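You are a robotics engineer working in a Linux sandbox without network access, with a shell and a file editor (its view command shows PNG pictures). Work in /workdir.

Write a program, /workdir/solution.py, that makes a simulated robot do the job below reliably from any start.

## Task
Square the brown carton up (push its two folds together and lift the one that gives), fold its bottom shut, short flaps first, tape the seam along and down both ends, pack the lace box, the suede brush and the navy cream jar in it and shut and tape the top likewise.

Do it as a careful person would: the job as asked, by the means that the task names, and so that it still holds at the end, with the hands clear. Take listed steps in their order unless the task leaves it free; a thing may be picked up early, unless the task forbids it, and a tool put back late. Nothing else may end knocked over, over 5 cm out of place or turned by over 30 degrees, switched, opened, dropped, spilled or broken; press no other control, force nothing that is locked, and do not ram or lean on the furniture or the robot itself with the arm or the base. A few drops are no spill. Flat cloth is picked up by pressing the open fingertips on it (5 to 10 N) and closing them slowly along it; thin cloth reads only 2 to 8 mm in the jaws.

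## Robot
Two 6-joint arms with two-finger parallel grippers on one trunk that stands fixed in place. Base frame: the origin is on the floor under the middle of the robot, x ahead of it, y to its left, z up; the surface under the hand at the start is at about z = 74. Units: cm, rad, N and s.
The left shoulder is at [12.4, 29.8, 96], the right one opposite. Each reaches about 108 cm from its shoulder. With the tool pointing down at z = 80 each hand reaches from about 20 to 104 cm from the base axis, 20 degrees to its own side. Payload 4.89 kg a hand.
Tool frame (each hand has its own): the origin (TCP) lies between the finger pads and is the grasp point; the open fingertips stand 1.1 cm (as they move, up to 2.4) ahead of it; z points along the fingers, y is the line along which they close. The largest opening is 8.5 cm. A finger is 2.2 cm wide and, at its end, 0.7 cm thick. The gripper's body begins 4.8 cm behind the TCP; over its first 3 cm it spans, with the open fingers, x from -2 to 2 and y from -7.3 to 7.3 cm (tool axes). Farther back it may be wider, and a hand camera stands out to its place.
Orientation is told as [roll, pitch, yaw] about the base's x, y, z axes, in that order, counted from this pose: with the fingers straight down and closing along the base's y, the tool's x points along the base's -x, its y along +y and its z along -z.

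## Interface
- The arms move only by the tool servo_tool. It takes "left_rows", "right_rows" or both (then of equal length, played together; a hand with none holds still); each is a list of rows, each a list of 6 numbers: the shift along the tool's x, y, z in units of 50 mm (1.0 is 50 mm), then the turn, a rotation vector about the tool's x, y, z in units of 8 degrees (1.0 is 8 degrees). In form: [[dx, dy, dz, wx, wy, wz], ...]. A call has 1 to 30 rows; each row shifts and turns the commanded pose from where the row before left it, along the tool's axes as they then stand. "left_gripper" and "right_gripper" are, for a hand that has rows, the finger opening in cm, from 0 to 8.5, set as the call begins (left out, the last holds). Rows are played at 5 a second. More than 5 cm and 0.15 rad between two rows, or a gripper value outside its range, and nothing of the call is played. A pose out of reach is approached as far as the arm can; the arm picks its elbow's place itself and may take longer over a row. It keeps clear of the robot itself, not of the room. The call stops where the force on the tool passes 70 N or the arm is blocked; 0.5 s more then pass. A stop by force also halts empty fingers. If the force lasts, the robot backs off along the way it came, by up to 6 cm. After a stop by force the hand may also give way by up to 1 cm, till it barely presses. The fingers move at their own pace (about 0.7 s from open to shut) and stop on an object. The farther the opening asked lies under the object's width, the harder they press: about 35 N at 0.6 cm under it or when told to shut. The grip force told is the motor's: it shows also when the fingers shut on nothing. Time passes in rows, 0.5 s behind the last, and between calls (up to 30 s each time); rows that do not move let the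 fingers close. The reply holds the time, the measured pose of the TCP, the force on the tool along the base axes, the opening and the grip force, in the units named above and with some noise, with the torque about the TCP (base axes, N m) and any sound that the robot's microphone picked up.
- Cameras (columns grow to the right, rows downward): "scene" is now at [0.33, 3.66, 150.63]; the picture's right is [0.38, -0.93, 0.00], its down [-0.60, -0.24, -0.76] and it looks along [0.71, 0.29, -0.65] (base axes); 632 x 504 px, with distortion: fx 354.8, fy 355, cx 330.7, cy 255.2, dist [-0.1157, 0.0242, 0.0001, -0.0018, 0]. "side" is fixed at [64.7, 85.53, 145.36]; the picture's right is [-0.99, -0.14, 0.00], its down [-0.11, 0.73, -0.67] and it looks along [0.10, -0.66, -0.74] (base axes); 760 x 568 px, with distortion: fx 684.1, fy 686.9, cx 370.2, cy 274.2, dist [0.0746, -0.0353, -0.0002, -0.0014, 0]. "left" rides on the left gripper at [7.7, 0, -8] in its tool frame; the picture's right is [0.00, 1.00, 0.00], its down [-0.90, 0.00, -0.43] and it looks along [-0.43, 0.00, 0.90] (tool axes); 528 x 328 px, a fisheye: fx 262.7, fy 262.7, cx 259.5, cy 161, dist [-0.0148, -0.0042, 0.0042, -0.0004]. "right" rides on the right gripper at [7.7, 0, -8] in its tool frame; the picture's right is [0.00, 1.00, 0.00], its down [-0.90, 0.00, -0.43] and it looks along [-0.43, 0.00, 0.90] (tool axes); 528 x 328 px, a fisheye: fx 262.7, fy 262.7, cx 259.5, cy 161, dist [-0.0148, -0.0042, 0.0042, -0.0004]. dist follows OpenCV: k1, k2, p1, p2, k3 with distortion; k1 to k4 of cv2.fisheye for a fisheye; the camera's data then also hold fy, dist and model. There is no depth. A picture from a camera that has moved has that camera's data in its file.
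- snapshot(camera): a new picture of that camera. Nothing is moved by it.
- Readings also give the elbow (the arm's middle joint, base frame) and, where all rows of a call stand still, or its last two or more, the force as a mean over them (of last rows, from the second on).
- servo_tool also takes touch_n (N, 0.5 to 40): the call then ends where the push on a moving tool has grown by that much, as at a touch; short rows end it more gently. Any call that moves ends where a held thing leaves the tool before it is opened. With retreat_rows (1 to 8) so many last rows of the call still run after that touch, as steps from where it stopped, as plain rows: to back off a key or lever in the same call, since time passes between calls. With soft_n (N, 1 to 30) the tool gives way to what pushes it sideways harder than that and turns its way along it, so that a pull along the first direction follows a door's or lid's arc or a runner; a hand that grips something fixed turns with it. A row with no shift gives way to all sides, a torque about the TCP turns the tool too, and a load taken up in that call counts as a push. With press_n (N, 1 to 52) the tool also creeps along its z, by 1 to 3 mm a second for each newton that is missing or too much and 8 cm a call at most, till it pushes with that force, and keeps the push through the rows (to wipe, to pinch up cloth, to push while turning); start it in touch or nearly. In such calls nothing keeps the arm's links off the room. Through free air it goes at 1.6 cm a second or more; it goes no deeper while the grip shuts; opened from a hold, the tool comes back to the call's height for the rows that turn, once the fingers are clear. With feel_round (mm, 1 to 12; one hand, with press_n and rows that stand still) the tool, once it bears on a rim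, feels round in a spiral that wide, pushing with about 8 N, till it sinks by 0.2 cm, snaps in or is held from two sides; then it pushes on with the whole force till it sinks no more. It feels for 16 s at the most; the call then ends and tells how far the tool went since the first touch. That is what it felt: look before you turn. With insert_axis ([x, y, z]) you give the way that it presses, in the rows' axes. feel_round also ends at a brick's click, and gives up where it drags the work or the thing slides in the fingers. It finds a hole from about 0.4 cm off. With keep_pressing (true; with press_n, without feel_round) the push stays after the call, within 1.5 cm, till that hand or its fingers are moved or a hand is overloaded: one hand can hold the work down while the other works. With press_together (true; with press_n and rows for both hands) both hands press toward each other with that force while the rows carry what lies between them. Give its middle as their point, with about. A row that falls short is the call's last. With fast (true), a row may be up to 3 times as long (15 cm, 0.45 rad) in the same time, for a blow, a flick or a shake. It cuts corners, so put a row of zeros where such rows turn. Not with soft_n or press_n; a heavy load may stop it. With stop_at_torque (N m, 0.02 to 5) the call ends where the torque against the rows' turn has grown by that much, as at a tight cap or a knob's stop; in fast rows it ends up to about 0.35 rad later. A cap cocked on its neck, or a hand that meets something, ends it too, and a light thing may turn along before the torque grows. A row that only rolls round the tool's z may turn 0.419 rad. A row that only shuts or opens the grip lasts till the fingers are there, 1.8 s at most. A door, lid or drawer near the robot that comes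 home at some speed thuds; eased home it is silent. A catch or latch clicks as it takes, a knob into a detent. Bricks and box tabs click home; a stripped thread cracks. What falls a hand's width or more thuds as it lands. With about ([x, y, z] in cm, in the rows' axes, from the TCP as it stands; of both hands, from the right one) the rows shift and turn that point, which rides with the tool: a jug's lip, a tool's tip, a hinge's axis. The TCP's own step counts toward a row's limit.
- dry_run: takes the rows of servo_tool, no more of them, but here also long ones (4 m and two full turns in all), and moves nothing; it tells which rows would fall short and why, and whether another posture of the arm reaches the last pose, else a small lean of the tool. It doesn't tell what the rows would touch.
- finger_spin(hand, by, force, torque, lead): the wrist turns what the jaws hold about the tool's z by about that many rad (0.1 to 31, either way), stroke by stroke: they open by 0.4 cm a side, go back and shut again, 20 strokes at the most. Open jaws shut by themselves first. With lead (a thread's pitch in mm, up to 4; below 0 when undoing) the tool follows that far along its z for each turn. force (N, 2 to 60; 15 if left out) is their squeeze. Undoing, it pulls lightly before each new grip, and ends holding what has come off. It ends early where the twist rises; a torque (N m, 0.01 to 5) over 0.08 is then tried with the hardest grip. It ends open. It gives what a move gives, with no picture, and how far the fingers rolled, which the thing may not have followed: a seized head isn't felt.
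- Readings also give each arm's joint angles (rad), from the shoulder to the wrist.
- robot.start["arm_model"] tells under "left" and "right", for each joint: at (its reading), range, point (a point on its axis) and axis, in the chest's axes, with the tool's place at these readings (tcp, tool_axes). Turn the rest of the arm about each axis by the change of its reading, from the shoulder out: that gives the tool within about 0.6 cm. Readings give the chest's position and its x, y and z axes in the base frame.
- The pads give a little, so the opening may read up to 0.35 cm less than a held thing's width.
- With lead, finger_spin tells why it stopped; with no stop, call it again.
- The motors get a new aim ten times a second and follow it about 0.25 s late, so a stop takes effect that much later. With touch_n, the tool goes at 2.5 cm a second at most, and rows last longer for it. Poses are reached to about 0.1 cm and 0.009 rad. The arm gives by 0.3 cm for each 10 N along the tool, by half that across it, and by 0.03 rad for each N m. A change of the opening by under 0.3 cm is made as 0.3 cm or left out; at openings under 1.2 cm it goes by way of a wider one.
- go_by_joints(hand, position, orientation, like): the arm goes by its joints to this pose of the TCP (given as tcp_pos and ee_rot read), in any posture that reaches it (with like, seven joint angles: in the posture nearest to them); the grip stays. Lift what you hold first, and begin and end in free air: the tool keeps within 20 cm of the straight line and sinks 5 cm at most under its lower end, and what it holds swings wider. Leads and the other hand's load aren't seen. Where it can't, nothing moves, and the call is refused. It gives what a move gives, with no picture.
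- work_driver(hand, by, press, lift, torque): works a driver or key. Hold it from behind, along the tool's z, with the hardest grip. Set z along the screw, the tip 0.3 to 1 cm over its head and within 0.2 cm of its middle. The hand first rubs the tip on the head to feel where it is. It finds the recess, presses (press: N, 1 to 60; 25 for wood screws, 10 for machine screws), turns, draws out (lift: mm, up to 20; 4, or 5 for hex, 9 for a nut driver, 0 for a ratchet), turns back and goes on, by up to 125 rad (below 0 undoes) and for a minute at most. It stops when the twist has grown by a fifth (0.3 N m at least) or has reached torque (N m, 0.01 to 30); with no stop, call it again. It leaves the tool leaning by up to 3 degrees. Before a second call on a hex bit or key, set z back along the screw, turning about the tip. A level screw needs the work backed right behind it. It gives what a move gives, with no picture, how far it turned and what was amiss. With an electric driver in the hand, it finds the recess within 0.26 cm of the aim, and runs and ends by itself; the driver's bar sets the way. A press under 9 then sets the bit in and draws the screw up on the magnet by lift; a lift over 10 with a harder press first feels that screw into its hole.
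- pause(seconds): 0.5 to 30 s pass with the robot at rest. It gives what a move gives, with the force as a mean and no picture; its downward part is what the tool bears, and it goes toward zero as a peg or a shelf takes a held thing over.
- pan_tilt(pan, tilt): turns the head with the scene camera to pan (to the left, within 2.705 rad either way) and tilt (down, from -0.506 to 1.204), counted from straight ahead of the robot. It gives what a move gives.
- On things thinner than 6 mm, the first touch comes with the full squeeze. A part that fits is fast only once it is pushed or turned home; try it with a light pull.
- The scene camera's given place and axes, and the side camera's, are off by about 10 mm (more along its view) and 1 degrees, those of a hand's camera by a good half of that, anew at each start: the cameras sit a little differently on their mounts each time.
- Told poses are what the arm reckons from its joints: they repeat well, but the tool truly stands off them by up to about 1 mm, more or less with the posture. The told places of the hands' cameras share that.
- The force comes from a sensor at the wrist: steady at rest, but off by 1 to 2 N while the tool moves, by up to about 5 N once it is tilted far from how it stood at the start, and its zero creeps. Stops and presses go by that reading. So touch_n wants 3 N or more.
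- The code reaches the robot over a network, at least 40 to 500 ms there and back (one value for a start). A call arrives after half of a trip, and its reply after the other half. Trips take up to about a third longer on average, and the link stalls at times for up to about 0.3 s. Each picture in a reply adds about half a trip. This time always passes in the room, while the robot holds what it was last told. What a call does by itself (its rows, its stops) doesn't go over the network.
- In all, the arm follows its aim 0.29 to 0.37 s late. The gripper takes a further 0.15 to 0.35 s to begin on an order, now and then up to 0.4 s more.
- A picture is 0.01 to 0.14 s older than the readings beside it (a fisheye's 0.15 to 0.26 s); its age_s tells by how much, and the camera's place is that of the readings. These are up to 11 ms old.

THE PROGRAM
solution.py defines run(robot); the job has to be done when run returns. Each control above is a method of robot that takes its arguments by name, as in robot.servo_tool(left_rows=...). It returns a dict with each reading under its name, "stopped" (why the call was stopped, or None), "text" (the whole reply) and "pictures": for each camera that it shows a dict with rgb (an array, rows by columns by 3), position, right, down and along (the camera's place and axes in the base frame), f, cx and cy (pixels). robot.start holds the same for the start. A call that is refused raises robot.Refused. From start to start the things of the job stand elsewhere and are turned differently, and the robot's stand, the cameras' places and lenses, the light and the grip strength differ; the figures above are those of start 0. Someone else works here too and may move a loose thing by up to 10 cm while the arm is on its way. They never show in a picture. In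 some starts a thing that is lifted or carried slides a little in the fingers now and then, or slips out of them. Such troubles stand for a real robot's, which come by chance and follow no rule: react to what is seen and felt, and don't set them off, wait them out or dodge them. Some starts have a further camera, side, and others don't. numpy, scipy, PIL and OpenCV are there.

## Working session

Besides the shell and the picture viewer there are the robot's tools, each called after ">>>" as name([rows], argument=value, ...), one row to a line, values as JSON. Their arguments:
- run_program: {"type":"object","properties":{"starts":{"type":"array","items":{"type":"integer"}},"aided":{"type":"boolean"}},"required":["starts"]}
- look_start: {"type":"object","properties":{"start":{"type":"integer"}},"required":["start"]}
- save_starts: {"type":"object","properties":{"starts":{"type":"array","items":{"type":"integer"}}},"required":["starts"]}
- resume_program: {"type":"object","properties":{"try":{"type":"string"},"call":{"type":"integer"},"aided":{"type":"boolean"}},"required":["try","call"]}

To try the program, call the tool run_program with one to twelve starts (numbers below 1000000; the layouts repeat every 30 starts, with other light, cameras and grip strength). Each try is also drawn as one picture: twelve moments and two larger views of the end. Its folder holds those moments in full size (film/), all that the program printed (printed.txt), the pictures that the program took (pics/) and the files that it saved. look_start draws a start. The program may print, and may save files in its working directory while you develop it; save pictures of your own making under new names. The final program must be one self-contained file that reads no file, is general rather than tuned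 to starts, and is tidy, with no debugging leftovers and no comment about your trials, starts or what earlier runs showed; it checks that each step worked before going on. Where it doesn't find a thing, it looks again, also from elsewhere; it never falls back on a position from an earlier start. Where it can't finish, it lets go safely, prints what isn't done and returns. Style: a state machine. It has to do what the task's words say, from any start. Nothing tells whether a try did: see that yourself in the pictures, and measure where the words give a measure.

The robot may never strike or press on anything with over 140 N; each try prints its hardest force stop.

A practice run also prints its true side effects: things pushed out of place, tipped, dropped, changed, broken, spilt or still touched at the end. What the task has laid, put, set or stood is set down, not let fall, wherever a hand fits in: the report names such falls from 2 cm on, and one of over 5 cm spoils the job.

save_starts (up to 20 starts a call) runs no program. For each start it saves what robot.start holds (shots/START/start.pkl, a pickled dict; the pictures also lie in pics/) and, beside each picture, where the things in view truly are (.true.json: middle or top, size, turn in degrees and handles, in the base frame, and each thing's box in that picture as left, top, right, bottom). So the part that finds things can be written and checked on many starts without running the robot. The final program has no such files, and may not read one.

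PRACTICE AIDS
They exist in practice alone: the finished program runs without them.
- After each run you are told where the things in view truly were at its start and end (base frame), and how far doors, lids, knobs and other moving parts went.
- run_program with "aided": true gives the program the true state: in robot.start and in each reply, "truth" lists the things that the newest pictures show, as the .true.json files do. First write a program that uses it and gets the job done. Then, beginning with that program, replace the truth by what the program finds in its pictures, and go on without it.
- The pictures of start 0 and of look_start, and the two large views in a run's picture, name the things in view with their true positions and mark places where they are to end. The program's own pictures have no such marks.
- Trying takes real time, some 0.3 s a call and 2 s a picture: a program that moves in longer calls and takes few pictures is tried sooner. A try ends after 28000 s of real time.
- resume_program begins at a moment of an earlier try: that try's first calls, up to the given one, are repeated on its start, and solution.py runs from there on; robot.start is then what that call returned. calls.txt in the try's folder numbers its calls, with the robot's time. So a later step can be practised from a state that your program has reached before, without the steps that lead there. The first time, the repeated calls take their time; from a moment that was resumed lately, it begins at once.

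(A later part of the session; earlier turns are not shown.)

>>> run_program(starts=[157,14,203,204,205,206,207,208,209,210,211,212], aided=false)

```text
start 157: the program ran to its end; ended at 1056 s after 399 calls; force stops 0; side effects: none; picture: runs/078_start157/film.png
truly, at the start (base frame, cm): brown carton middle [84.6, 35.2, 74.2], turned -93.0 degrees; lace box middle [104.8, 4.1, 75.3], turned -177.0 degrees; brown carton inside top [80.2, 35.4, 82.8], turned -93.0 degrees; suede brush middle [88.3, 0.3, 76.0], turned 3.0 degrees; navy cream jar middle [77.2, 3.2, 76.1], turned -24.0 degrees; brown carton left bottom flap middle [75.8, 39.2, 74.9], turned to 0.0 degrees (shut 90.0, open 0.0); brown carton right bottom flap middle [74.5, 15.2, 74.5], turned to -0.0 degrees (shut 90.0, open 0.0); brown carton front bottom flap middle [75.3, 35.7, 74.2], turned to 0.0 degrees (shut 90.0, open 0.0); brown carton back bottom flap middle [74.3, 18.8, 75.2], turned to 0.0 degrees (shut 90.0, open 0.0); polishing cloth middle [91.1, -20.9, 76.1], its own corners [[85.2, -13.9, 74.2], [83.0, -23.6, 74.2], [98.2, -21.1, 74.2], [96.5, -9.6, 74.3]], 30% lying open; brown carton left wall middle [84.8, 38.7, 74.9], turned to 2.0 degrees (shut 90.0, open 0.0); brown carton back wall middle [83.6, 18.2, 75.2], turned to 178.0 degrees (shut 90.0, open 0.0)
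truly, at the end (base frame, cm): brown carton middle [87.6, 22.2, 79.2], turned -88.0 degrees; lace box middle [81.1, 25.9, 76.0], turned -179.0 degrees; brown carton inside top [78.9, 21.9, 74.8], turned -88.0 degrees; suede brush middle [81.3, 20.0, 76.5], turned 1.0 degrees; navy cream jar middle [73.7, 23.5, 76.6], turned -71.0 degrees
truly, parts that move: brown carton left bottom flap turns from 90 (shut) to 0 (open) degrees: 0 at the start, 0 to 166.8 on the way, 89.7 at the end; brown carton right bottom flap turns from 90 (shut) to 0 (open) degrees: -0 at the start, -0 to 165.1 on the way, 89.7 at the end; brown carton front bottom flap turns from 90 (shut) to 0 (open) degrees: 0 at the start, -1.5 to 90.4 on the way, 90 at the end; brown carton back bottom flap turns from 90 (shut) to 0 (open) degrees: 0 at the start, -1.5 to 90.5 on the way, 90 at the end; brown carton left wall turns from 90 (shut) to 0 (open) degrees: 2 at the start, 2 to 135 on the way, 91.7 at the end; brown carton back wall turns from 90 (shut) to 0 (open) degrees: 178 at the start, 45 to 178 on the way, 88.3 at the end; brown carton back top flap turns from 90 (shut) to 0 (open) degrees: 0 at the start, 0 to 90.5 on the way, 90.5 at the end; brown carton front top flap turns from 90 (shut) to 0 (open) degrees: 0 at the start, -1.7 to 90.4 on the way, 90.3 at the end

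start 14: the program ran to its end; ended at 932 s after 366 calls; force stops 0; side effects: none; picture: runs/078_start14/film.png
truly, at the start (base frame, cm): brown carton middle [71.0, 41.3, 74.2], turned -88.0 degrees; lace box middle [93.3, 17.9, 75.3], turned -83.0 degrees; brown carton inside top [66.6, 41.1, 82.8], turned -88.0 degrees; suede brush middle [80.5, 6.8, 76.0], turned 52.0 degrees; navy cream jar middle [64.4, 8.8, 76.1], turned -64.0 degrees; brown carton left bottom flap middle [61.9, 44.5, 74.9], turned to 0.0 degrees (shut 90.0, open 0.0); brown carton front bottom flap middle [61.7, 40.9, 74.2], turned to 0.0 degrees (shut 90.0, open 0.0); brown carton left wall middle [70.9, 44.8, 74.9], turned to 2.0 degrees (shut 90.0, open 0.0); brown carton right bottom flap middle [62.8, 20.5, 74.5], turned to -0.0 degrees (shut 90.0, open 0.0); brown carton back bottom flap middle [62.3, 24.0, 75.2], turned to 0.0 degrees (shut 90.0, open 0.0); polishing cloth middle [81.1, -15.9, 76.1], its own corners [[75.2, -8.9, 74.2], [73.0, -18.5, 74.2], [88.2, -16.1, 74.2], [86.5, -4.6, 74.3]], 30% lying open; brown carton back wall middle [71.6, 24.3, 75.2], turned to 178.0 degrees (shut 90.0, open 0.0)
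truly, at the end (base frame, cm): brown carton middle [77.9, 31.8, 79.2], turned -88.0 degrees; lace box middle [71.6, 35.8, 76.0], turned 1.0 degrees; brown carton inside top [69.2, 31.6, 74.8], turned -88.0 degrees; suede brush middle [71.6, 29.8, 76.5], turned 1.0 degrees; navy cream jar middle [64.2, 33.3, 76.6], turned -13.0 degrees; brown carton left top flap middle [68.9, 39.8, 83.3], turned to 98.4 degrees (shut 90.0, open 0.0); brown carton back top flap middle [64.9, 32.0, 84.3], turned to 90.4 degrees (shut 90.0, open 0.0); brown carton left wall middle [68.9, 44.0, 79.2], turned to 91.9 degrees (shut 90.0, open 0.0); brown carton back wall middle [60.5, 31.9, 79.2], turned to 88.1 degrees (shut 90.0, open 0.0); brown cream jar middle [67.4, -43.6, 76.9], turned 0.0 degrees; brown carton front top flap middle [73.6, 31.7, 84.3], turned to 90.3 degrees (shut 90.0, open 0.0); brown carton left bottom flap middle [68.9, 39.7, 74.5], turned to 89.7 degrees (shut 90.0, open 0.0); brown carton back bottom flap middle [64.9, 32.0, 74.2], turned to 90.0 degrees (shut 90.0, open 0.0); black cream jar middle [75.2, -43.6, 76.9], turned 0.0 degrees; brown carton right top flap middle [69.6, 24.0, 83.4], turned to 96.3 degrees (shut 90.0, open 0.0); shine brush middle [71.2, -51.3, 76.8], turned 0.0 degrees
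truly, parts that move: brown carton left bottom flap turns from 90 (shut) to 0 (open) degrees: 0 at the start, 0 to 167.3 on the way, 89.7 at the end; brown carton front bottom flap turns from 90 (shut) to 0 (open) degrees: 0 at the start, -1.5 to 90.4 on the way, 90 at the end; brown carton left wall turns from 90 (shut) to 0 (open) degrees: 2 at the start, 2 to 135 on the way, 91.9 at the end; brown carton right bottom flap turns from 90 (shut) to 0 (open) degrees: -0 at the start, -0 to 163.5 on the way, 89.7 at the end; brown carton back bottom flap turns from 90 (shut) to 0 (open) degrees: 0 at the start, -1.5 to 90.5 on the way, 90 at the end; brown carton back wall turns from 90 (shut) to 0 (open) degrees: 178 at the start, 45 to 178 on the way, 88.1 at the end; brown carton back top flap turns from 90 (shut) to 0 (open) degrees: 0 at the start, 0 to 90.5 on the way, 90.4 at the end; brown carton front top flap turns from 90 (shut) to 0 (open) degrees: 0 at the start, -1.7 to 90.5 on the way, 90.3 at the end

start 203: the program ran to its end; ended at 925 s after 362 calls; force stops 0; side effects: none; picture: runs/078_start203/film.png
truly, at the start (base frame, cm): brown carton middle [75.1, 38.8, 74.2], turned -85.0 degrees; lace box middle [97.8, 7.5, 75.3], turned -77.0 degrees; brown carton inside top [70.7, 38.4, 82.8], turned -85.0 degrees; suede brush middle [85.4, 7.5, 76.0], turned -180.0 degrees; navy cream jar middle [73.4, 6.9, 76.1], turned -18.0 degrees; brown carton left bottom flap middle [65.9, 41.5, 74.9], turned to 0.0 degrees (shut 90.0, open 0.0); brown carton front bottom flap middle [65.8, 38.0, 74.2], turned to 0.0 degrees (shut 90.0, open 0.0); brown carton left wall middle [74.8, 42.3, 74.9], turned to 2.0 degrees (shut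 90.0, open 0.0); polishing cloth middle [81.1, -15.9, 76.1], its own corners [[75.2, -8.9, 74.2], [73.0, -18.5, 74.2], [88.2, -16.1, 74.2], [86.5, -4.6, 74.3]], 30% lying open; brown carton right bottom flap middle [67.8, 17.6, 74.5], turned to -0.0 degrees (shut 90.0, open 0.0); brown carton back bottom flap middle [67.1, 21.1, 75.2], turned to 0.0 degrees (shut 90.0, open 0.0); brown carton left top flap middle [83.8, 43.0, 74.9], turned to 0.0 degrees (shut 90.0, open 0.0); brown carton back wall middle [76.5, 21.8, 75.2], turned to 178.0 degrees (shut 90.0, open 0.0); brown carton front top flap middle [84.5, 39.5, 74.2], turned to 0.0 degrees (shut 90.0, open 0.0)
truly, at the end (base frame, cm): brown carton middle [77.8, 31.8, 79.2], turned -88.0 degrees; lace box middle [71.5, 35.6, 76.0], turned 2.0 degrees; brown carton inside top [69.1, 31.6, 74.8], turned -88.0 degrees; suede brush middle [71.7, 29.7, 76.5], turned -179.0 degrees; navy cream jar middle [64.0, 33.3, 76.6], turned 9.0 degrees; brown carton left top flap middle [68.7, 39.7, 83.3], turned to 98.1 degrees (shut 90.0, open 0.0); brown carton back top flap middle [64.7, 31.9, 84.3], turned to 90.5 degrees (shut 90.0, open 0.0); brown carton left wall middle [68.7, 44.0, 79.2], turned to 91.5 degrees (shut 90.0, open 0.0); brown carton back wall middle [60.4, 31.8, 79.2], turned to 88.5 degrees (shut 90.0, open 0.0); brown cream jar middle [67.4, -43.6, 76.9], turned 0.0 degrees; brown carton front top flap middle [73.5, 31.7, 84.3], turned to 90.4 degrees (shut 90.0, open 0.0); brown carton left bottom flap middle [68.7, 39.7, 74.5], turned to 89.7 degrees (shut 90.0, open 0.0); brown carton back bottom flap middle [64.7, 31.9, 74.2], turned to 90.0 degrees (shut 90.0, open 0.0); black cream jar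 middle [75.2, -43.6, 76.9], turned 0.0 degrees; brown carton right top flap middle [69.5, 23.9, 83.5], turned to 95.8 degrees (shut 90.0, open 0.0); shine brush middle [71.2, -51.3, 76.8], turned 0.0 degrees
truly, parts that move: brown carton left bottom flap turns from 90 (shut) to 0 (open) degrees: 0 at the start, 0 to 166.9 on the way, 89.7 at the end; brown carton front bottom flap turns from 90 (shut) to 0 (open) degrees: 0 at the start, -1.5 to 90.5 on the way, 90 at the end; brown carton left wall turns from 90 (shut) to 0 (open) degrees: 2 at the start, 2 to 135 on the way, 91.5 at the end; brown carton right bottom flap turns from 90 (shut) to 0 (open) degrees: -0 at the start, -0 to 165 on the way, 89.7 at the end; brown carton back bottom flap turns from 90 (shut) to 0 (open) degrees: 0 at the start, -1.5 to 90.5 on the way, 90 at the end; brown carton left top flap turns from 90 (shut) to 0 (open) degrees: 0 at the start, 0 to 167.6 on the way, 98.1 at the end; brown carton back wall turns from 90 (shut) to 0 (open) degrees: 178 at the start, 45 to 178 on the way, 88.5 at the end; brown carton front top flap turns from 90 (shut) to 0 (open) degrees: 0 at the start, -1.8 to 90.5 on the way, 90.4 at the end

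start 204: the program ran to its end; ended at 945 s after 360 calls; force stops 0; side effects: none; picture: runs/078_start204/film.png
truly, at the start (base frame, cm): lace box middle [98.1, -1.1, 75.3], turned 8.0 degrees; brown carton inside top [68.3, 34.5, 82.8], turned -92.0 degrees; suede brush middle [78.6, 1.9, 76.0], turned 165.0 degrees; navy cream jar middle [68.6, 1.4, 76.1], turned -67.0 degrees; brown carton left bottom flap middle [63.8, 38.1, 74.9], turned to 0.0 degrees (shut 90.0, open 0.0); brown carton front bottom flap middle [63.4, 34.6, 74.2], turned to 0.0 degrees (shut 90.0, open 0.0); brown carton left wall middle [72.8, 37.8, 74.9], turned to 2.0 degrees (shut 90.0, open 0.0); polishing cloth middle [81.1, -20.9, 76.1], its own corners [[75.2, -13.9, 74.2], [73.0, -23.5, 74.2], [88.2, -21.1, 74.2], [86.5, -9.6, 74.3]], 30% lying open; brown carton right bottom flap middle [63.2, 14.1, 74.5], turned to -0.0 degrees (shut 90.0, open 0.0); brown carton left top flap middle [81.8, 37.6, 74.9], turned to 0.0 degrees (shut 90.0, open 0.0); brown carton back bottom flap middle [62.9, 17.6, 75.2], turned to 0.0 degrees (shut 90.0, open 0.0); brown carton right wall middle [72.2, 13.8, 74.5], turned to 2.0 degrees (shut 90.0, open 0.0); brown carton front top flap middle [82.1, 34.1, 74.2], turned to 0.0 degrees (shut 90.0, open 0.0); brown carton back wall middle [72.3, 17.4, 75.2], turned to 178.0 degrees (shut 90.0, open 0.0); red tape gun middle [83.9, 59.1, 76.9], turned 5.0 degrees
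truly, at the end (base frame, cm): brown carton middle [77.7, 29.6, 79.2], turned -88.0 degrees; lace box middle [71.4, 33.5, 76.0], turned 1.0 degrees; brown carton inside top [69.0, 29.3, 74.8], turned -88.0 degrees; suede brush middle [71.4, 27.5, 76.5], turned -179.0 degrees; navy cream jar middle [64.2, 31.0, 76.6], turned -44.0 degrees; brown carton left top flap middle [68.7, 37.5, 83.3], turned to 98.5 degrees (shut 90.0, open 0.0); brown carton back top flap middle [64.7, 29.8, 84.3], turned to 90.5 degrees (shut 90.0, open 0.0); brown carton left wall middle [68.7, 41.8, 79.2], turned to 91.7 degrees (shut 90.0, open 0.0); brown carton back wall middle [60.3, 29.6, 79.2], turned to 88.3 degrees (shut 90.0, open 0.0); brown cream jar middle [67.4, -48.6, 76.9], turned 0.0 degrees; brown carton left bottom flap middle [68.7, 37.5, 74.5], turned to 89.7 degrees (shut 90.0, open 0.0); brown carton front top flap middle [73.4, 29.5, 84.3], turned to 90.3 degrees (shut 90.0, open 0.0); brown carton back bottom flap middle [64.7, 29.8, 74.2], turned to 90.0 degrees (shut 90.0, open 0.0); black cream jar middle [75.2, -48.6, 76.9], turned 0.0 degrees; brown carton right top flap middle [69.4, 21.7, 83.5], turned to 95.8 degrees (shut 90.0, open 0.0)
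truly, parts that move: brown carton left bottom flap turns from 90 (shut) to 0 (open) degrees: 0 at the start, 0 to 166.9 on the way, 89.7 at the end; brown carton front bottom flap turns from 90 (shut) to 0 (open) degrees: 0 at the start, -1.5 to 90.5 on the way, 90 at the end; brown carton left wall turns from 90 (shut) to 0 (open) degrees: 2 at the start, 2 to 135 on the way, 91.7 at the end; brown carton right bottom flap turns from 90 (shut) to 0 (open) degrees: -0 at the start, -0 to 164.6 on the way, 89.7 at the end; brown carton left top flap turns from 90 (shut) to 0 (open) degrees: 0 at the start, 0 to 167.8 on the way, 98.5 at the end; brown carton back bottom flap turns from 90 (shut) to 0 (open) degrees: 0 at the start, -1.1 to 90.5 on the way, 90 at the end; brown carton right wall turns from 90 (shut) to 0 (open) degrees: 2 at the start, 2 to 135 on the way, 91.7 at the end; brown carton front top flap turns from 90 (shut) to 0 (open) degrees: 0 at the start, -1.5 to 90.5 on the way, 90.3 at the end

start 205: the program ran to its end; ended at 944 s after 372 calls; force stops 0; side effects: none; picture: runs/078_start205/film.png
truly, at the start (base frame, cm): brown carton middle [78.0, 34.7, 74.2], turned -70.0 degrees; lace box middle [100.1, 6.6, 75.3], turned 73.0 degrees; brown carton inside top [73.8, 33.2, 82.8], turned -70.0 degrees; suede brush middle [81.4, -1.3, 76.1], turned 137.0 degrees; navy cream jar middle [66.5, 6.0, 76.1], turned -126.0 degrees; brown carton left bottom flap middle [68.3, 35.0, 74.9], turned to 0.0 degrees (shut 90.0, open 0.0); brown carton right bottom flap middle [76.4, 12.4, 74.5], turned to -0.0 degrees (shut 90.0, open 0.0); polishing cloth middle [86.1, -20.9, 76.1], its own corners [[80.2, -13.9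, 74.2], [78.0, -23.5, 74.2], [93.2, -21.1, 74.2], [91.5, -9.6, 74.3]], 30% lying open; brown carton front bottom flap middle [69.1, 31.5, 74.2], turned to 0.0 degrees (shut 90.0, open 0.0); brown carton back bottom flap middle [74.9, 15.6, 75.2], turned to 0.0 degrees (shut 90.0, open 0.0); brown carton left wall middle [76.8, 38.0, 74.9], turned to 2.0 degrees (shut 90.0, open 0.0); brown carton back wall middle [83.7, 18.7, 75.2], turned to 178.0 degrees (shut 90.0, open 0.0); brown carton left top flap middle [85.2, 41.1, 74.9], turned to 0.0 degrees (shut 90.0, open 0.0); brown carton front top flap middle [86.8, 37.9, 74.2], turned to 0.0 degrees (shut 90.0, open 0.0)
truly, at the end (base frame, cm): brown carton middle [82.9, 27.5, 79.2], turned -88.0 degrees; lace box middle [76.5, 31.2, 76.0], turned 2.0 degrees; brown carton inside top [74.2, 27.2, 74.8], turned -88.0 degrees; suede brush middle [76.4, 25.2, 76.5], turned -179.0 degrees; navy cream jar middle [69.4, 28.6, 76.6], turned 113.0 degrees; brown carton left top flap middle [73.7, 35.3, 83.3], turned to 97.5 degrees (shut 90.0, open 0.0); brown carton left wall middle [73.7, 39.6, 79.2], turned to 91.6 degrees (shut 90.0, open 0.0); brown carton back top flap middle [69.8, 27.5, 84.3], turned to 90.5 degrees (shut 90.0, open 0.0); brown carton back wall middle [65.5, 27.3, 79.2], turned to 88.4 degrees (shut 90.0, open 0.0); brown cream jar middle [72.4, -48.6, 76.9], turned 0.0 degrees
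truly, parts that move: brown carton left bottom flap turns from 90 (shut) to 0 (open) degrees: 0 at the start, 0 to 166.3 on the way, 89.7 at the end; brown carton right bottom flap turns from 90 (shut) to 0 (open) degrees: -0 at the start, -0 to 164.8 on the way, 89.7 at the end; brown carton front bottom flap turns from 90 (shut) to 0 (open) degrees: 0 at the start, -1.5 to 90.5 on the way, 90 at the end; brown carton back bottom flap turns from 90 (shut) to 0 (open) degrees: 0 at the start, -1.5 to 90.5 on the way, 90 at the end; brown carton left wall turns from 90 (shut) to 0 (open) degrees: 2 at the start, 2 to 135 on the way, 91.6 at the end; brown carton back wall turns from 90 (shut) to 0 (open) degrees: 178 at the start, 45 to 178 on the way, 88.4 at the end; brown carton left top flap turns from 90 (shut) to 0 (open) degrees: 0 at the start, 0 to 167.4 on the way, 97.5 at the end; brown carton front top flap turns from 90 (shut) to 0 (open) degrees: 0 at the start, -1.7 to 90.5 on the way, 90.3 at the end

start 206: the program ran to its end; ended at 942 s after 383 calls; force stops 0; side effects: none; picture: runs/078_start206/film.png
truly, at the start (base frame, cm): brown carton middle [77.3, 36.0, 74.2], turned -90.0 degrees; lace box middle [96.0, 7.9, 75.3], turned 100.0 degrees; brown carton inside top [72.9, 36.0, 82.8], turned -90.0 degrees; suede brush middle [90.0, -2.8, 76.1], turned 48.0 degrees; navy cream jar middle [76.2, -2.5, 76.2], turned 88.0 degrees; polishing cloth middle [81.1, -20.9, 76.1], its own corners [[75.2, -13.9, 74.2], [73.0, -23.5, 74.2], [88.2, -21.1, 74.2], [86.5, -9.6, 74.3]], 30% lying open; brown carton left bottom flap middle [68.3, 39.5, 74.9], turned to 0.0 degrees (shut 90.0, open 0.0); brown carton front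 bottom flap middle [67.9, 36.0, 74.2], turned to 0.0 degrees (shut 90.0, open 0.0); brown carton left wall middle [77.3, 39.5, 74.9], turned to 2.0 degrees (shut 90.0, open 0.0); brown carton right bottom flap middle [68.3, 15.5, 74.5], turned to -0.0 degrees (shut 90.0, open 0.0); brown carton back bottom flap middle [67.9, 19.0, 75.2], turned to 0.0 degrees (shut 90.0, open 0.0); brown carton left top flap middle [86.3, 39.5, 74.9], turned to 0.0 degrees (shut 90.0, open 0.0); brown carton right wall middle [77.3, 15.4, 74.5], turned to 2.0 degrees (shut 90.0, open 0.0); red tape gun middle [82.2, 57.4, 76.9], turned 10.0 degrees; brown carton front top flap middle [86.7, 36.0, 74.2], turned to 0.0 degrees (shut 90.0, open 0.0); brown carton back wall middle [77.3, 19.0, 75.2], turned to 178.0 degrees (shut 90.0, open 0.0)
truly, at the end (base frame, cm): brown carton middle [77.8, 29.2, 79.2], turned -88.0 degrees; lace box middle [71.3, 32.9, 76.0], turned -178.0 degrees; brown carton inside top [69.2, 28.9, 74.8], turned -88.0 degrees; suede brush middle [71.6, 27.0, 76.5], turned -178.0 degrees; navy cream jar middle [64.3, 30.5, 76.6], turned 156.0 degrees; brown carton left top flap middle [68.7, 37.0, 83.4], turned to 97.5 degrees (shut 90.0, open 0.0); brown carton back top flap middle [64.8, 29.2, 84.3], turned to 90.4 degrees (shut 90.0, open 0.0); brown carton left wall middle [68.7, 41.3, 79.2], turned to 91.8 degrees (shut 90.0, open 0.0); brown carton back wall middle [60.5, 29.1, 79.2], turned to 88.2 degrees (shut 90.0, open 0.0); brown cream jar middle [67.4, -48.6, 76.9], turned 0.0 degrees; brown carton left bottom flap middle [68.7, 37.0, 74.5], turned to 89.7 degrees (shut 90.0, open 0.0); brown carton front top flap middle [73.5, 29.0, 84.3],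 turned to 90.3 degrees (shut 90.0, open 0.0); brown carton back bottom flap middle [64.8, 29.2, 74.2], turned to 90.0 degrees (shut 90.0, open 0.0); black cream jar middle [75.2, -48.6, 76.9], turned 0.0 degrees; brown carton right top flap middle [69.6, 21.2, 83.5], turned to 95.8 degrees (shut 90.0, open 0.0)
truly, parts that move: brown carton left bottom flap turns from 90 (shut) to 0 (open) degrees: 0 at the start, 0 to 166.6 on the way, 89.7 at the end; brown carton front bottom flap turns from 90 (shut) to 0 (open) degrees: 0 at the start, 0 to 90.4 on the way, 90 at the end; brown carton left wall turns from 90 (shut) to 0 (open) degrees: 2 at the start, 2 to 135 on the way, 91.8 at the end; brown carton right bottom flap turns from 90 (shut) to 0 (open) degrees: -0 at the start, -0 to 164.5 on the way, 89.7 at the end; brown carton back bottom flap turns from 90 (shut) to 0 (open) degrees: 0 at the start, 0 to 90.5 on the way, 90 at the end; brown carton left top flap turns from 90 (shut) to 0 (open) degrees: 0 at the start, 0 to 168.1 on the way, 97.5 at the end; brown carton right wall turns from 90 (shut) to 0 (open) degrees: 2 at the start, 2 to 135 on the way, 91.8 at the end; brown carton front top flap turns from 90 (shut) to 0 (open) degrees: 0 at the start, -1.8 to 90.5 on the way, 90.3 at the end

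start 207: the program ran to its end; ended at 877 s after 342 calls; force stops 0; side effects: none; picture: runs/078_start207/film.png
truly, at the start (base frame, cm): lace box middle [94.5, -1.2, 75.3], turned -2.0 degrees; brown carton inside top [72.7, 34.1, 82.8], turned -76.0 degrees; suede brush middle [78.5, -0.6, 76.1], turned 33.0 degrees; navy cream jar middle [67.9, 1.7, 76.1], turned -92.0 degrees; brown carton left bottom flap middle [67.5, 36.5, 74.9], turned to 0.0 degrees (shut 90.0, open 0.0); brown carton left wall middle [76.2, 38.6, 74.9], turned to 2.0 degrees (shut 90.0, open 0.0); brown carton front bottom flap middle [68.0, 33.0, 74.2], turned to 0.0 degrees (shut 90.0, open 0.0); brown carton left top flap middle [85.0, 40.7, 74.9], turned to 0.0 degrees (shut 90.0, open 0.0); brown carton right bottom flap middle [73.2, 13.1, 74.5], turned to -0.0 degrees (shut 90.0, open 0.0); brown carton back bottom flap middle [72.0, 16.5, 75.2], turned to 0.0 degrees (shut 90.0, open 0.0); brown carton front top flap middle [86.2, 37.4, 74.2], turned to 0.0 degrees (shut 90.0, open 0.0); red tape gun middle [90.6, 60.1, 76.9], turned 12.0 degrees; brown carton right wall middle [81.9, 15.3, 74.5], turned to 2.0 degrees (shut 90.0, open 0.0); brown carton back wall middle [81.1, 18.7, 75.2], turned to 178.0 degrees (shut 90.0, open 0.0); polishing cloth middle [86.1, -20.8, 76.1], its own corners [[80.2, -13.8, 74.2], [78.0, -23.5, 74.2], [93.2, -21.0, 74.2], [91.5, -9.5, 74.3]], 30% lying open
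truly, at the end (base frame, cm): brown carton middle [82.8, 27.7, 79.2], turned -89.0 degrees; lace box middle [76.4, 31.4, 76.0], turned 1.0 degrees; brown carton inside top [74.2, 27.5, 74.8], turned -89.0 degrees; suede brush middle [77.0, 25.5, 76.5], turned 1.0 degrees; navy cream jar middle [68.8, 29.0, 76.6], turned -64.0 degrees; brown carton left top flap middle [73.9, 35.6, 83.3], turned to 98.7 degrees (shut 90.0, open 0.0); brown carton back top flap middle [69.8, 27.8, 84.3], turned to 90.6 degrees (shut 90.0, open 0.0); brown carton left wall middle [73.9, 39.9, 79.2], turned to 91.2 degrees (shut 90.0, open 0.0); brown carton back wall middle [65.5, 27.7, 79.2], turned to 88.8 degrees (shut 90.0, open 0.0); brown cream jar middle [72.4, -48.6, 76.9], turned 0.0 degrees
truly, parts that move: brown carton left bottom flap turns from 90 (shut) to 0 (open) degrees: 0 at the start, 0 to 166.9 on the way, 89.7 at the end; brown carton left wall turns from 90 (shut) to 0 (open) degrees: 2 at the start, 2 to 135 on the way, 91.2 at the end; brown carton front bottom flap turns from 90 (shut) to 0 (open) degrees: 0 at the start, -1.5 to 90.5 on the way, 90 at the end; brown carton left top flap turns from 90 (shut) to 0 (open) degrees: 0 at the start, 0 to 167.9 on the way, 98.7 at the end; brown carton right bottom flap turns from 90 (shut) to 0 (open) degrees: -0 at the start, -0 to 164.5 on the way, 89.7 at the end; brown carton back bottom flap turns from 90 (shut) to 0 (open) degrees: 0 at the start, -1.5 to 90.6 on the way, 90 at the end; brown carton front top flap turns from 90 (shut) to 0 (open) degrees: 0 at the start, -1.7 to 90.5 on the way, 90.4 at the end; brown carton right wall turns from 90 (shut) to 0 (open) degrees: 2 at the start, 2 to 135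 on the way, 91.2 at the end

start 208: the program ran to its end; ended at 868 s after 340 calls; force stops 0; side effects: none; picture: runs/078_start208/film.png
truly, at the start (base frame, cm): brown carton middle [79.7, 33.4, 74.2], turned -84.0 degrees; lace box middle [93.9, 1.7, 75.3], turned 22.0 degrees; brown carton inside top [75.2, 32.9, 82.8], turned -84.0 degrees; suede brush middle [81.3, -1.4, 76.1], turned -135.0 degrees; navy cream jar middle [71.4, 0.6, 76.1], turned 81.0 degrees; brown carton left bottom flap middle [70.4, 36.0, 74.9], turned to 0.0 degrees (shut 90.0, open 0.0); brown carton front bottom flap middle [70.3, 32.4, 74.2], turned to 0.0 degrees (shut 90.0, open 0.0); brown carton left wall middle [79.3, 36.9, 74.9], turned to 2.0 degrees (shut 90.0, open 0.0); red tape gun middle [83.2, 58.2, 76.9], turned 11.0 degrees; brown carton left top flap middle [88.3, 37.8, 74.9], turned to 0.0 degrees (shut 90.0, open 0.0); brown carton right bottom flap middle [72.8, 12.1, 74.5], turned to -0.0 degrees (shut 90.0, open 0.0); brown carton back bottom flap middle [72.0, 15.5, 75.2], turned to 0.0 degrees (shut 90.0, open 0.0); brown carton front top flap middle [89.0, 34.3, 74.2], turned to 0.0 degrees (shut 90.0, open 0.0); polishing cloth middle [81.1, -20.9, 76.1], its own corners [[75.2, -13.9, 74.2], [73.0, -23.5, 74.2], [88.2, -21.1, 74.2], [86.5, -9.6, 74.3]], 30% lying open
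truly, at the end (base frame, cm): brown carton middle [77.9, 29.7, 79.2], turned -88.0 degrees; lace box middle [71.4, 33.5, 76.0], turned 2.0 degrees; brown carton inside top [69.2, 29.4, 74.8], turned -88.0 degrees; suede brush middle [71.3, 27.5, 76.5], turned -179.0 degrees; navy cream jar middle [64.1, 31.0, 76.6], turned 110.0 degrees; brown carton left top flap middle [68.8, 37.6, 83.4], turned to 97.5 degrees (shut 90.0, open 0.0); brown carton back top flap middle [64.8, 29.8, 84.3], turned to 90.4 degrees (shut 90.0, open 0.0); brown carton left wall middle [68.7, 41.9, 79.2], turned to 91.9 degrees (shut 90.0, open 0.0); brown carton back wall middle [60.5, 29.7, 79.2], turned to 88.1 degrees (shut 90.0, open 0.0); brown cream jar middle [67.4, -48.6, 76.9], turned 0.0 degrees; brown carton left bottom flap middle [68.8, 37.5, 74.5], turned to 89.7 degrees (shut 90.0, open 0.0); brown carton front top flap middle [73.5, 29.6, 84.3], turned to 90.3 degrees (shut 90.0, open 0.0); brown carton back bottom flap middle [64.8, 29.8, 74.2], turned to 90.0 degrees (shut 90.0, open 0.0); black cream jar middle [75.2, -48.6, 76.9], turned 0.0 degrees; brown carton right top flap middle [69.6, 21.8, 83.5], turned to 95.2 degrees (shut 90.0, open 0.0)
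truly, parts that move: brown carton left bottom flap turns from 90 (shut) to 0 (open) degrees: 0 at the start, 0 to 167.2 on the way, 89.7 at the end; brown carton front bottom flap turns from 90 (shut) to 0 (open) degrees: 0 at the start, -1.5 to 90.4 on the way, 90 at the end; brown carton left wall turns from 90 (shut) to 0 (open) degrees: 2 at the start, 2 to 135 on the way, 91.9 at the end; brown carton left top flap turns from 90 (shut) to 0 (open) degrees: 0 at the start, 0 to 166.7 on the way, 97.5 at the end; brown carton right bottom flap turns from 90 (shut) to 0 (open) degrees: -0 at the start, -0 to 162.3 on the way, 89.7 at the end; brown carton back bottom flap turns from 90 (shut) to 0 (open) degrees: 0 at the start, -1.2 to 90.5 on the way, 90 at the end; brown carton front top flap turns from 90 (shut) to 0 (open) degrees: 0 at the start, -1.6 to 90.4 on the way, 90.3 at the end; brown carton back wall turns from 90 (shut) to 0 (open) degrees: 178 at the start, 45 to 178 on the way, 88.1 at the end

start 209: the program ran to its end; ended at 1052 s after 377 calls; force stops 0; side effects: none; picture: runs/078_start209/film.png
truly, at the start (base frame, cm): lace box middle [103.0, 2.3, 75.3], turned 100.0 degrees; brown carton inside top [79.8, 29.8, 82.8], turned -113.0 degrees; suede brush middle [94.0, -0.7, 76.1], turned -116.0 degrees; navy cream jar middle [71.5, -1.5, 76.1], turned 98.0 degrees; brown carton front bottom flap middle [75.3, 31.7, 74.2], turned to 0.0 degrees (shut 90.0, open 0.0); brown carton left bottom flap middle [77.0, 34.8, 74.9], turned to 0.0 degrees (shut 90.0, open 0.0); brown carton back bottom flap middle [68.7, 16.0, 75.2], turned to 0.0 degrees (shut 90.0, open 0.0); brown carton right bottom flap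 middle [67.8, 12.6, 74.5], turned to -0.0 degrees (shut 90.0, open 0.0); brown carton left wall middle [85.3, 31.3, 74.9], turned to 2.0 degrees (shut 90.0, open 0.0); brown carton back wall middle [77.4, 12.4, 75.2], turned to 178.0 degrees (shut 90.0, open 0.0); brown carton right wall middle [76.1, 9.1, 74.5], turned to 2.0 degrees (shut 90.0, open 0.0); brown carton left top flap middle [93.6, 27.9, 74.9], turned to 0.0 degrees (shut 90.0, open 0.0); brown carton front top flap middle [92.6, 24.5, 74.2], turned to 0.0 degrees (shut 90.0, open 0.0); brown carton back top flap middle [86.1, 8.8, 75.2], turned to 0.0 degrees (shut 90.0, open 0.0); polishing cloth middle [86.1, -20.9, 76.1], its own corners [[80.2, -13.9, 74.2], [78.0, -23.5, 74.2], [93.2, -21.1, 74.2], [91.5, -9.6, 74.3]], 30% lying open; brown carton right top flap middle [84.4, 5.7, 74.5], turned to -0.0 degrees (shut 90.0, open 0.0)
truly, at the end (base frame, cm): brown carton middle [82.6, 28.0, 79.2], turned -89.0 degrees; lace box middle [76.3, 31.7, 76.0], turned 1.0 degrees; brown carton inside top [73.9, 27.7, 74.8], turned -89.0 degrees; suede brush middle [76.3, 25.8, 76.5], turned -179.0 degrees; navy cream jar middle [69.1, 29.4, 76.6], turned 134.0 degrees; brown carton left top flap middle [73.6, 35.9, 83.2], turned to 98.9 degrees (shut 90.0, open 0.0); brown carton back top flap middle [69.6, 28.1, 84.3], turned to 90.5 degrees (shut 90.0, open 0.0); brown carton left wall middle [73.6, 40.1, 79.2], turned to 91.4 degrees (shut 90.0, open 0.0); brown carton back wall middle [65.2, 27.9, 79.2], turned to 88.6 degrees (shut 90.0, open 0.0); brown cream jar middle [72.4, -48.6, 76.9], turned 0.0 degrees; brown carton left bottom flap middle [73.6, 35.8, 74.5], turned to 89.7 degrees (shut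 90.0, open 0.0)
truly, parts that move: brown carton front bottom flap turns from 90 (shut) to 0 (open) degrees: 0 at the start, -1.5 to 90.5 on the way, 90 at the end; brown carton left bottom flap turns from 90 (shut) to 0 (open) degrees: 0 at the start, 0 to 167.3 on the way, 89.7 at the end; brown carton back bottom flap turns from 90 (shut) to 0 (open) degrees: 0 at the start, -1.4 to 90.6 on the way, 90 at the end; brown carton right bottom flap turns from 90 (shut) to 0 (open) degrees: -0 at the start, -0 to 165.1 on the way, 89.7 at the end; brown carton left wall turns from 90 (shut) to 0 (open) degrees: 2 at the start, 2 to 135 on the way, 91.4 at the end; brown carton back wall turns from 90 (shut) to 0 (open) degrees: 178 at the start, 45 to 178 on the way, 88.6 at the end; brown carton right wall turns from 90 (shut) to 0 (open) degrees: 2 at the start, 2 to 135 on the way, 91.4 at the end; brown carton left top flap turns from 90 (shut) to 0 (open) degrees: 0 at the start, 0 to 168.1 on the way, 98.9 at the end

start 210: the program ran to its end; ended at 1032 s after 399 calls; force stops 0; side effects: kit cream on the floor; kit cream was dropped, not set down; navy cream jar was let fall 73 cm into its place; picture: runs/078_start210/film.png
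truly, at the start (base frame, cm): lace box middle [95.2, 12.2, 75.3], turned 95.0 degrees; brown carton inside top [78.1, 38.7, 82.8], turned -108.0 degrees; suede brush middle [81.3, 3.4, 76.0], turned -2.0 degrees; navy cream jar middle [65.3, 7.6, 76.1], turned 144.0 degrees; brown carton left bottom flap middle [74.8, 43.4, 74.9], turned to 0.0 degrees (shut 90.0, open 0.0); brown carton right bottom flap middle [67.5, 20.5, 74.5], turned to -0.0 degrees (shut 90.0, open 0.0); brown carton front bottom flap middle [73.4, 40.2, 74.2], turned to 0.0 degrees (shut 90.0, open 0.0); brown carton back bottom flap middle [68.2, 24.0, 75.2], turned to 0.0 degrees (shut 90.0, open 0.0); polishing cloth middle [81.1, -15.8, 76.1], its own corners [[75.2, -8.8, 74.2], [73.0, -18.5, 74.2], [88.2, -16.0, 74.2], [86.5, -4.5, 74.3]], 30% lying open; brown carton right wall middle [76.1, 17.8, 74.5], turned to 2.0 degrees (shut 90.0, open 0.0); brown carton back wall middle [77.2, 21.2, 75.2], turned to 178.0 degrees (shut 90.0, open 0.0); brown carton left wall middle [83.4, 40.7, 74.9], turned to 2.0 degrees (shut 90.0, open 0.0); brown carton right top flap middle [84.7, 15.1, 74.5], turned to -0.0 degrees (shut 90.0, open 0.0); brown carton back top flap middle [86.1, 18.3, 75.2], turned to 0.0 degrees (shut 90.0, open 0.0); red tape gun middle [83.9, 65.3, 76.9], turned 9.0 degrees
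truly, at the end (base frame, cm): brown carton middle [78.1, 31.9, 79.2], turned -89.0 degrees; lace box middle [71.8, 35.8, 76.0], turned -179.0 degrees; brown carton inside top [69.4, 31.8, 74.8], turned -89.0 degrees; suede brush middle [72.0, 29.9, 76.6], turned 0.0 degrees; navy cream jar middle [43.1, 6.1, 2.1], turned 134.0 degrees; brown carton back top flap middle [60.8, 32.1, 88.6], turned to 0.6 degrees (shut 90.0, open 0.0); brown carton left top flap middle [69.2, 44.2, 88.2], turned to 0.0 degrees (shut 90.0, open 0.0); brown carton left wall middle [69.2, 44.2, 79.2], turned to 91.7 degrees (shut 90.0, open 0.0); brown carton back wall middle [60.7, 32.1, 79.2], turned to 88.3 degrees (shut 90.0, open 0.0); brown cream jar middle [67.4, -43.6, 76.9], turned 0.0 degrees; brown carton left bottom flap middle [69.1, 39.9, 74.6], turned to 90.1 degrees (shut 90.0, open 0.0); brown carton front top flap middle [78.0, 31.9, 88.6], turned to 0.7 degrees (shut 90.0, open 0.0); brown carton back bottom flap middle [65.1, 32.2, 74.2], turned to 90.0 degrees (shut 90.0, open 0.0); black cream jar middle [75.2, -43.6, 76.9], turned 0.0 degrees; shine brush middle [71.2, -51.3, 76.8], turned 0.0 degrees; brown carton right top flap middle [69.6, 19.8, 88.2], turned to -0.0 degrees (shut 90.0, open 0.0)
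truly, parts that move: brown carton left bottom flap turns from 90 (shut) to 0 (open) degrees: 0 at the start, 0 to 165.7 on the way, 90.1 at the end; brown carton right bottom flap turns from 90 (shut) to 0 (open) degrees: -0 at the start, -0 to 162.3 on the way, 90 at the end; brown carton front bottom flap turns from 90 (shut) to 0 (open) degrees: 0 at the start, -1.5 to 90.4 on the way, 90.3 at the end; brown carton back bottom flap turns from 90 (shut) to 0 (open) degrees: 0 at the start, -1.5 to 90.5 on the way, 90 at the end; brown carton right wall turns from 90 (shut) to 0 (open) degrees: 2 at the start, 2 to 135 on the way, 91.7 at the end; brown carton back wall turns from 90 (shut) to 0 (open) degrees: 178 at the start, 45 to 178 on the way, 88.3 at the end; brown carton left wall turns from 90 (shut) to 0 (open) degrees: 2 at the start, 2 to 135 on the way, 91.7 at the end; brown carton right top flap turns from 90 (shut) to 0 (open) degrees: -0 at the start, -0 to -0 on the way, -0 at the end

start 211: the program ran to its end; ended at 915 s after 362 calls; force stops 0; side effects: none; picture: runs/078_start211/film.png
truly, at the start (base frame, cm): brown carton middle [82.3, 36.0, 74.2], turned -90.0 degrees; lace box middle [98.7, -0.7, 75.4], turned 54.0 degrees; brown carton inside top [77.9, 36.0, 82.8], turned -90.0 degrees; suede brush middle [83.8, 0.2, 76.0], turned -24.0 degrees; navy cream jar middle [72.3, 1.3, 76.1], turned -90.0 degrees; brown cream jar middle [72.4, -48.6, 76.9], turned 0.0 degrees; shine brush middle [76.2, -56.3, 76.8], turned 0.0 degrees; black cream jar middle [80.2, -48.6, 76.9], turned 0.0 degrees; brown carton left bottom flap middle [73.3, 39.5, 74.9], turned to 0.0 degrees (shut 90.0, open 0.0);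 brown carton front bottom flap middle [72.9, 36.0, 74.2], turned to 0.0 degrees (shut 90.0, open 0.0); dauber brush middle [86.8, -56.3, 78.7], turned -90.0 degrees; dauber brush middle [86.8, -48.3, 78.7], turned -90.0 degrees; brown carton back bottom flap middle [72.9, 19.0, 75.2], turned to 0.0 degrees (shut 90.0, open 0.0); brown carton left wall middle [82.3, 39.5, 74.9], turned to 2.0 degrees (shut 90.0, open 0.0); shine caddy middle [86.0, -52.3, 75.4], turned 0.0 degrees; brown carton right bottom flap middle [73.3, 15.5, 74.5], turned to -0.0 degrees (shut 90.0, open 0.0)
truly, at the end (base frame, cm): brown carton middle [82.9, 27.8, 79.2], turned -88.0 degrees; lace box middle [76.5, 31.6, 76.0], turned -178.0 degrees; brown carton inside top [74.3, 27.5, 74.8], turned -88.0 degrees; suede brush middle [76.6, 25.5, 76.5], turned 1.0 degrees; navy cream jar middle [69.0, 29.0, 76.6], turned 58.0 degrees; brown carton left top flap middle [73.8, 35.7, 83.3], turned to 97.8 degrees (shut 90.0, open 0.0); brown carton back top flap middle [69.9, 27.9, 84.3], turned to 90.4 degrees (shut 90.0, open 0.0); brown carton left wall middle [73.8, 39.9, 79.2], turned to 91.7 degrees (shut 90.0, open 0.0); brown carton back wall middle [65.6, 27.7, 79.2], turned to 88.3 degrees (shut 90.0, open 0.0); brown cream jar middle [72.4, -48.6, 76.9], turned 0.0 degrees
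truly, parts that move: brown carton left bottom flap turns from 90 (shut) to 0 (open) degrees: 0 at the start, 0 to 164.9 on the way, 89.7 at the end; brown carton front bottom flap turns from 90 (shut) to 0 (open) degrees: 0 at the start, 0 to 90.4 on the way, 90 at the end; brown carton back bottom flap turns from 90 (shut) to 0 (open) degrees: 0 at the start, 0 to 90.5 on the way, 90 at the end; brown carton left wall turns from 90 (shut) to 0 (open) degrees: 2 at the start, 2 to 135 on the way, 91.7 at the end; brown carton right bottom flap turns from 90 (shut) to 0 (open) degrees: -0 at the start, -0 to 166.1 on the way, 89.7 at the end; brown carton right wall turns from 90 (shut) to 0 (open) degrees: 2 at the start, 2 to 135 on the way, 91.7 at the end; brown carton back wall turns from 90 (shut) to 0 (open) degrees: 178 at the start, 45 to 178 on the way, 88.3 at the end; brown carton right top flap turns from 90 (shut) to 0 (open) degrees: -0 at the start, -0 to 164.5 on the way, 96.3 at the end

start 212: the program ran to its end; ended at 1062 s after 392 calls; force stops 0; side effects: none; picture: runs/078_start212/film.png
truly, at the start (base frame, cm): brown carton middle [85.6, 36.5, 74.2], turned -98.0 degrees; lace box middle [97.9, -2.3, 75.4], turned -88.0 degrees; brown carton inside top [81.2, 37.1, 82.8], turned -98.0 degrees; suede brush middle [87.3, -2.8, 76.1], turned 102.0 degrees; navy cream jar middle [75.1, 4.9, 76.1], turned -8.0 degrees; brown carton left bottom flap middle [77.2, 41.2, 74.9], turned to 0.0 degrees (shut 90.0, open 0.0); brown carton front bottom flap middle [76.3, 37.8, 74.2], turned to 0.0 degrees (shut 90.0, open 0.0); brown carton right bottom flap middle [73.9, 17.4, 74.5], turned to -0.0 degrees (shut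 90.0, open 0.0); polishing cloth middle [86.1, -20.9, 76.1], its own corners [[80.2, -13.9, 74.2], [78.0, -23.5, 74.2], [93.2, -21.1, 74.2], [91.5, -9.6, 74.3]], 30% lying open; brown carton back bottom flap middle [74.0, 20.9, 75.2], turned to 0.0 degrees (shut 90.0, open 0.0); brown carton left wall middle [86.1, 40.0, 74.9], turned to 2.0 degrees (shut 90.0, open 0.0); brown carton back wall middle [83.3, 19.7, 75.2], turned to 178.0 degrees (shut 90.0, open 0.0)
truly, at the end (base frame, cm): brown carton middle [83.0, 28.0, 79.2], turned -88.0 degrees; lace box middle [76.5, 31.6, 76.0], turned 2.0 degrees; brown carton inside top [74.3, 27.6, 74.8], turned -88.0 degrees; suede brush middle [76.6, 25.8, 76.5], turned -179.0 degrees; navy cream jar middle [68.9, 29.3, 76.6], turned 49.0 degrees; brown carton left top flap middle [73.9, 35.8, 83.3], turned to 98.8 degrees (shut 90.0, open 0.0); brown carton back top flap middle [69.9, 28.0, 84.3], turned to 90.5 degrees (shut 90.0, open 0.0); brown carton left wall middle [73.8, 40.1, 79.2], turned to 91.6 degrees (shut 90.0, open 0.0); brown carton back wall middle [65.6, 27.8, 79.2], turned to 88.4 degrees (shut 90.0, open 0.0); brown cream jar middle [72.4, -48.6, 76.9], turned 0.0 degrees
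truly, parts that move: brown carton left bottom flap turns from 90 (shut) to 0 (open) degrees: 0 at the start, 0 to 166.4 on the way, 89.7 at the end; brown carton front bottom flap turns from 90 (shut) to 0 (open) degrees: 0 at the start, -1.5 to 90.5 on the way, 90 at the end; brown carton right bottom flap turns from 90 (shut) to 0 (open) degrees: -0 at the start, -0 to 165.3 on the way, 89.7 at the end; brown carton back bottom flap turns from 90 (shut) to 0 (open) degrees: 0 at the start, -0.9 to 90.5 on the way, 90 at the end; brown carton left wall turns from 90 (shut) to 0 (open) degrees: 2 at the start, 2 to 135 on the way, 91.6 at the end; brown carton back wall turns from 90 (shut) to 0 (open) degrees: 178 at the start, 45 to 178 on the way, 88.4 at the end; brown carton back top flap turns from 90 (shut) to 0 (open) degrees: 0 at the start, -0.3 to 90.5 on the way, 90.5 at the end; brown carton front top flap turns from 90 (shut) to 0 (open) degrees: 0 at the start, -1.9 to 90.5 on the way, 90.4 at the end
```

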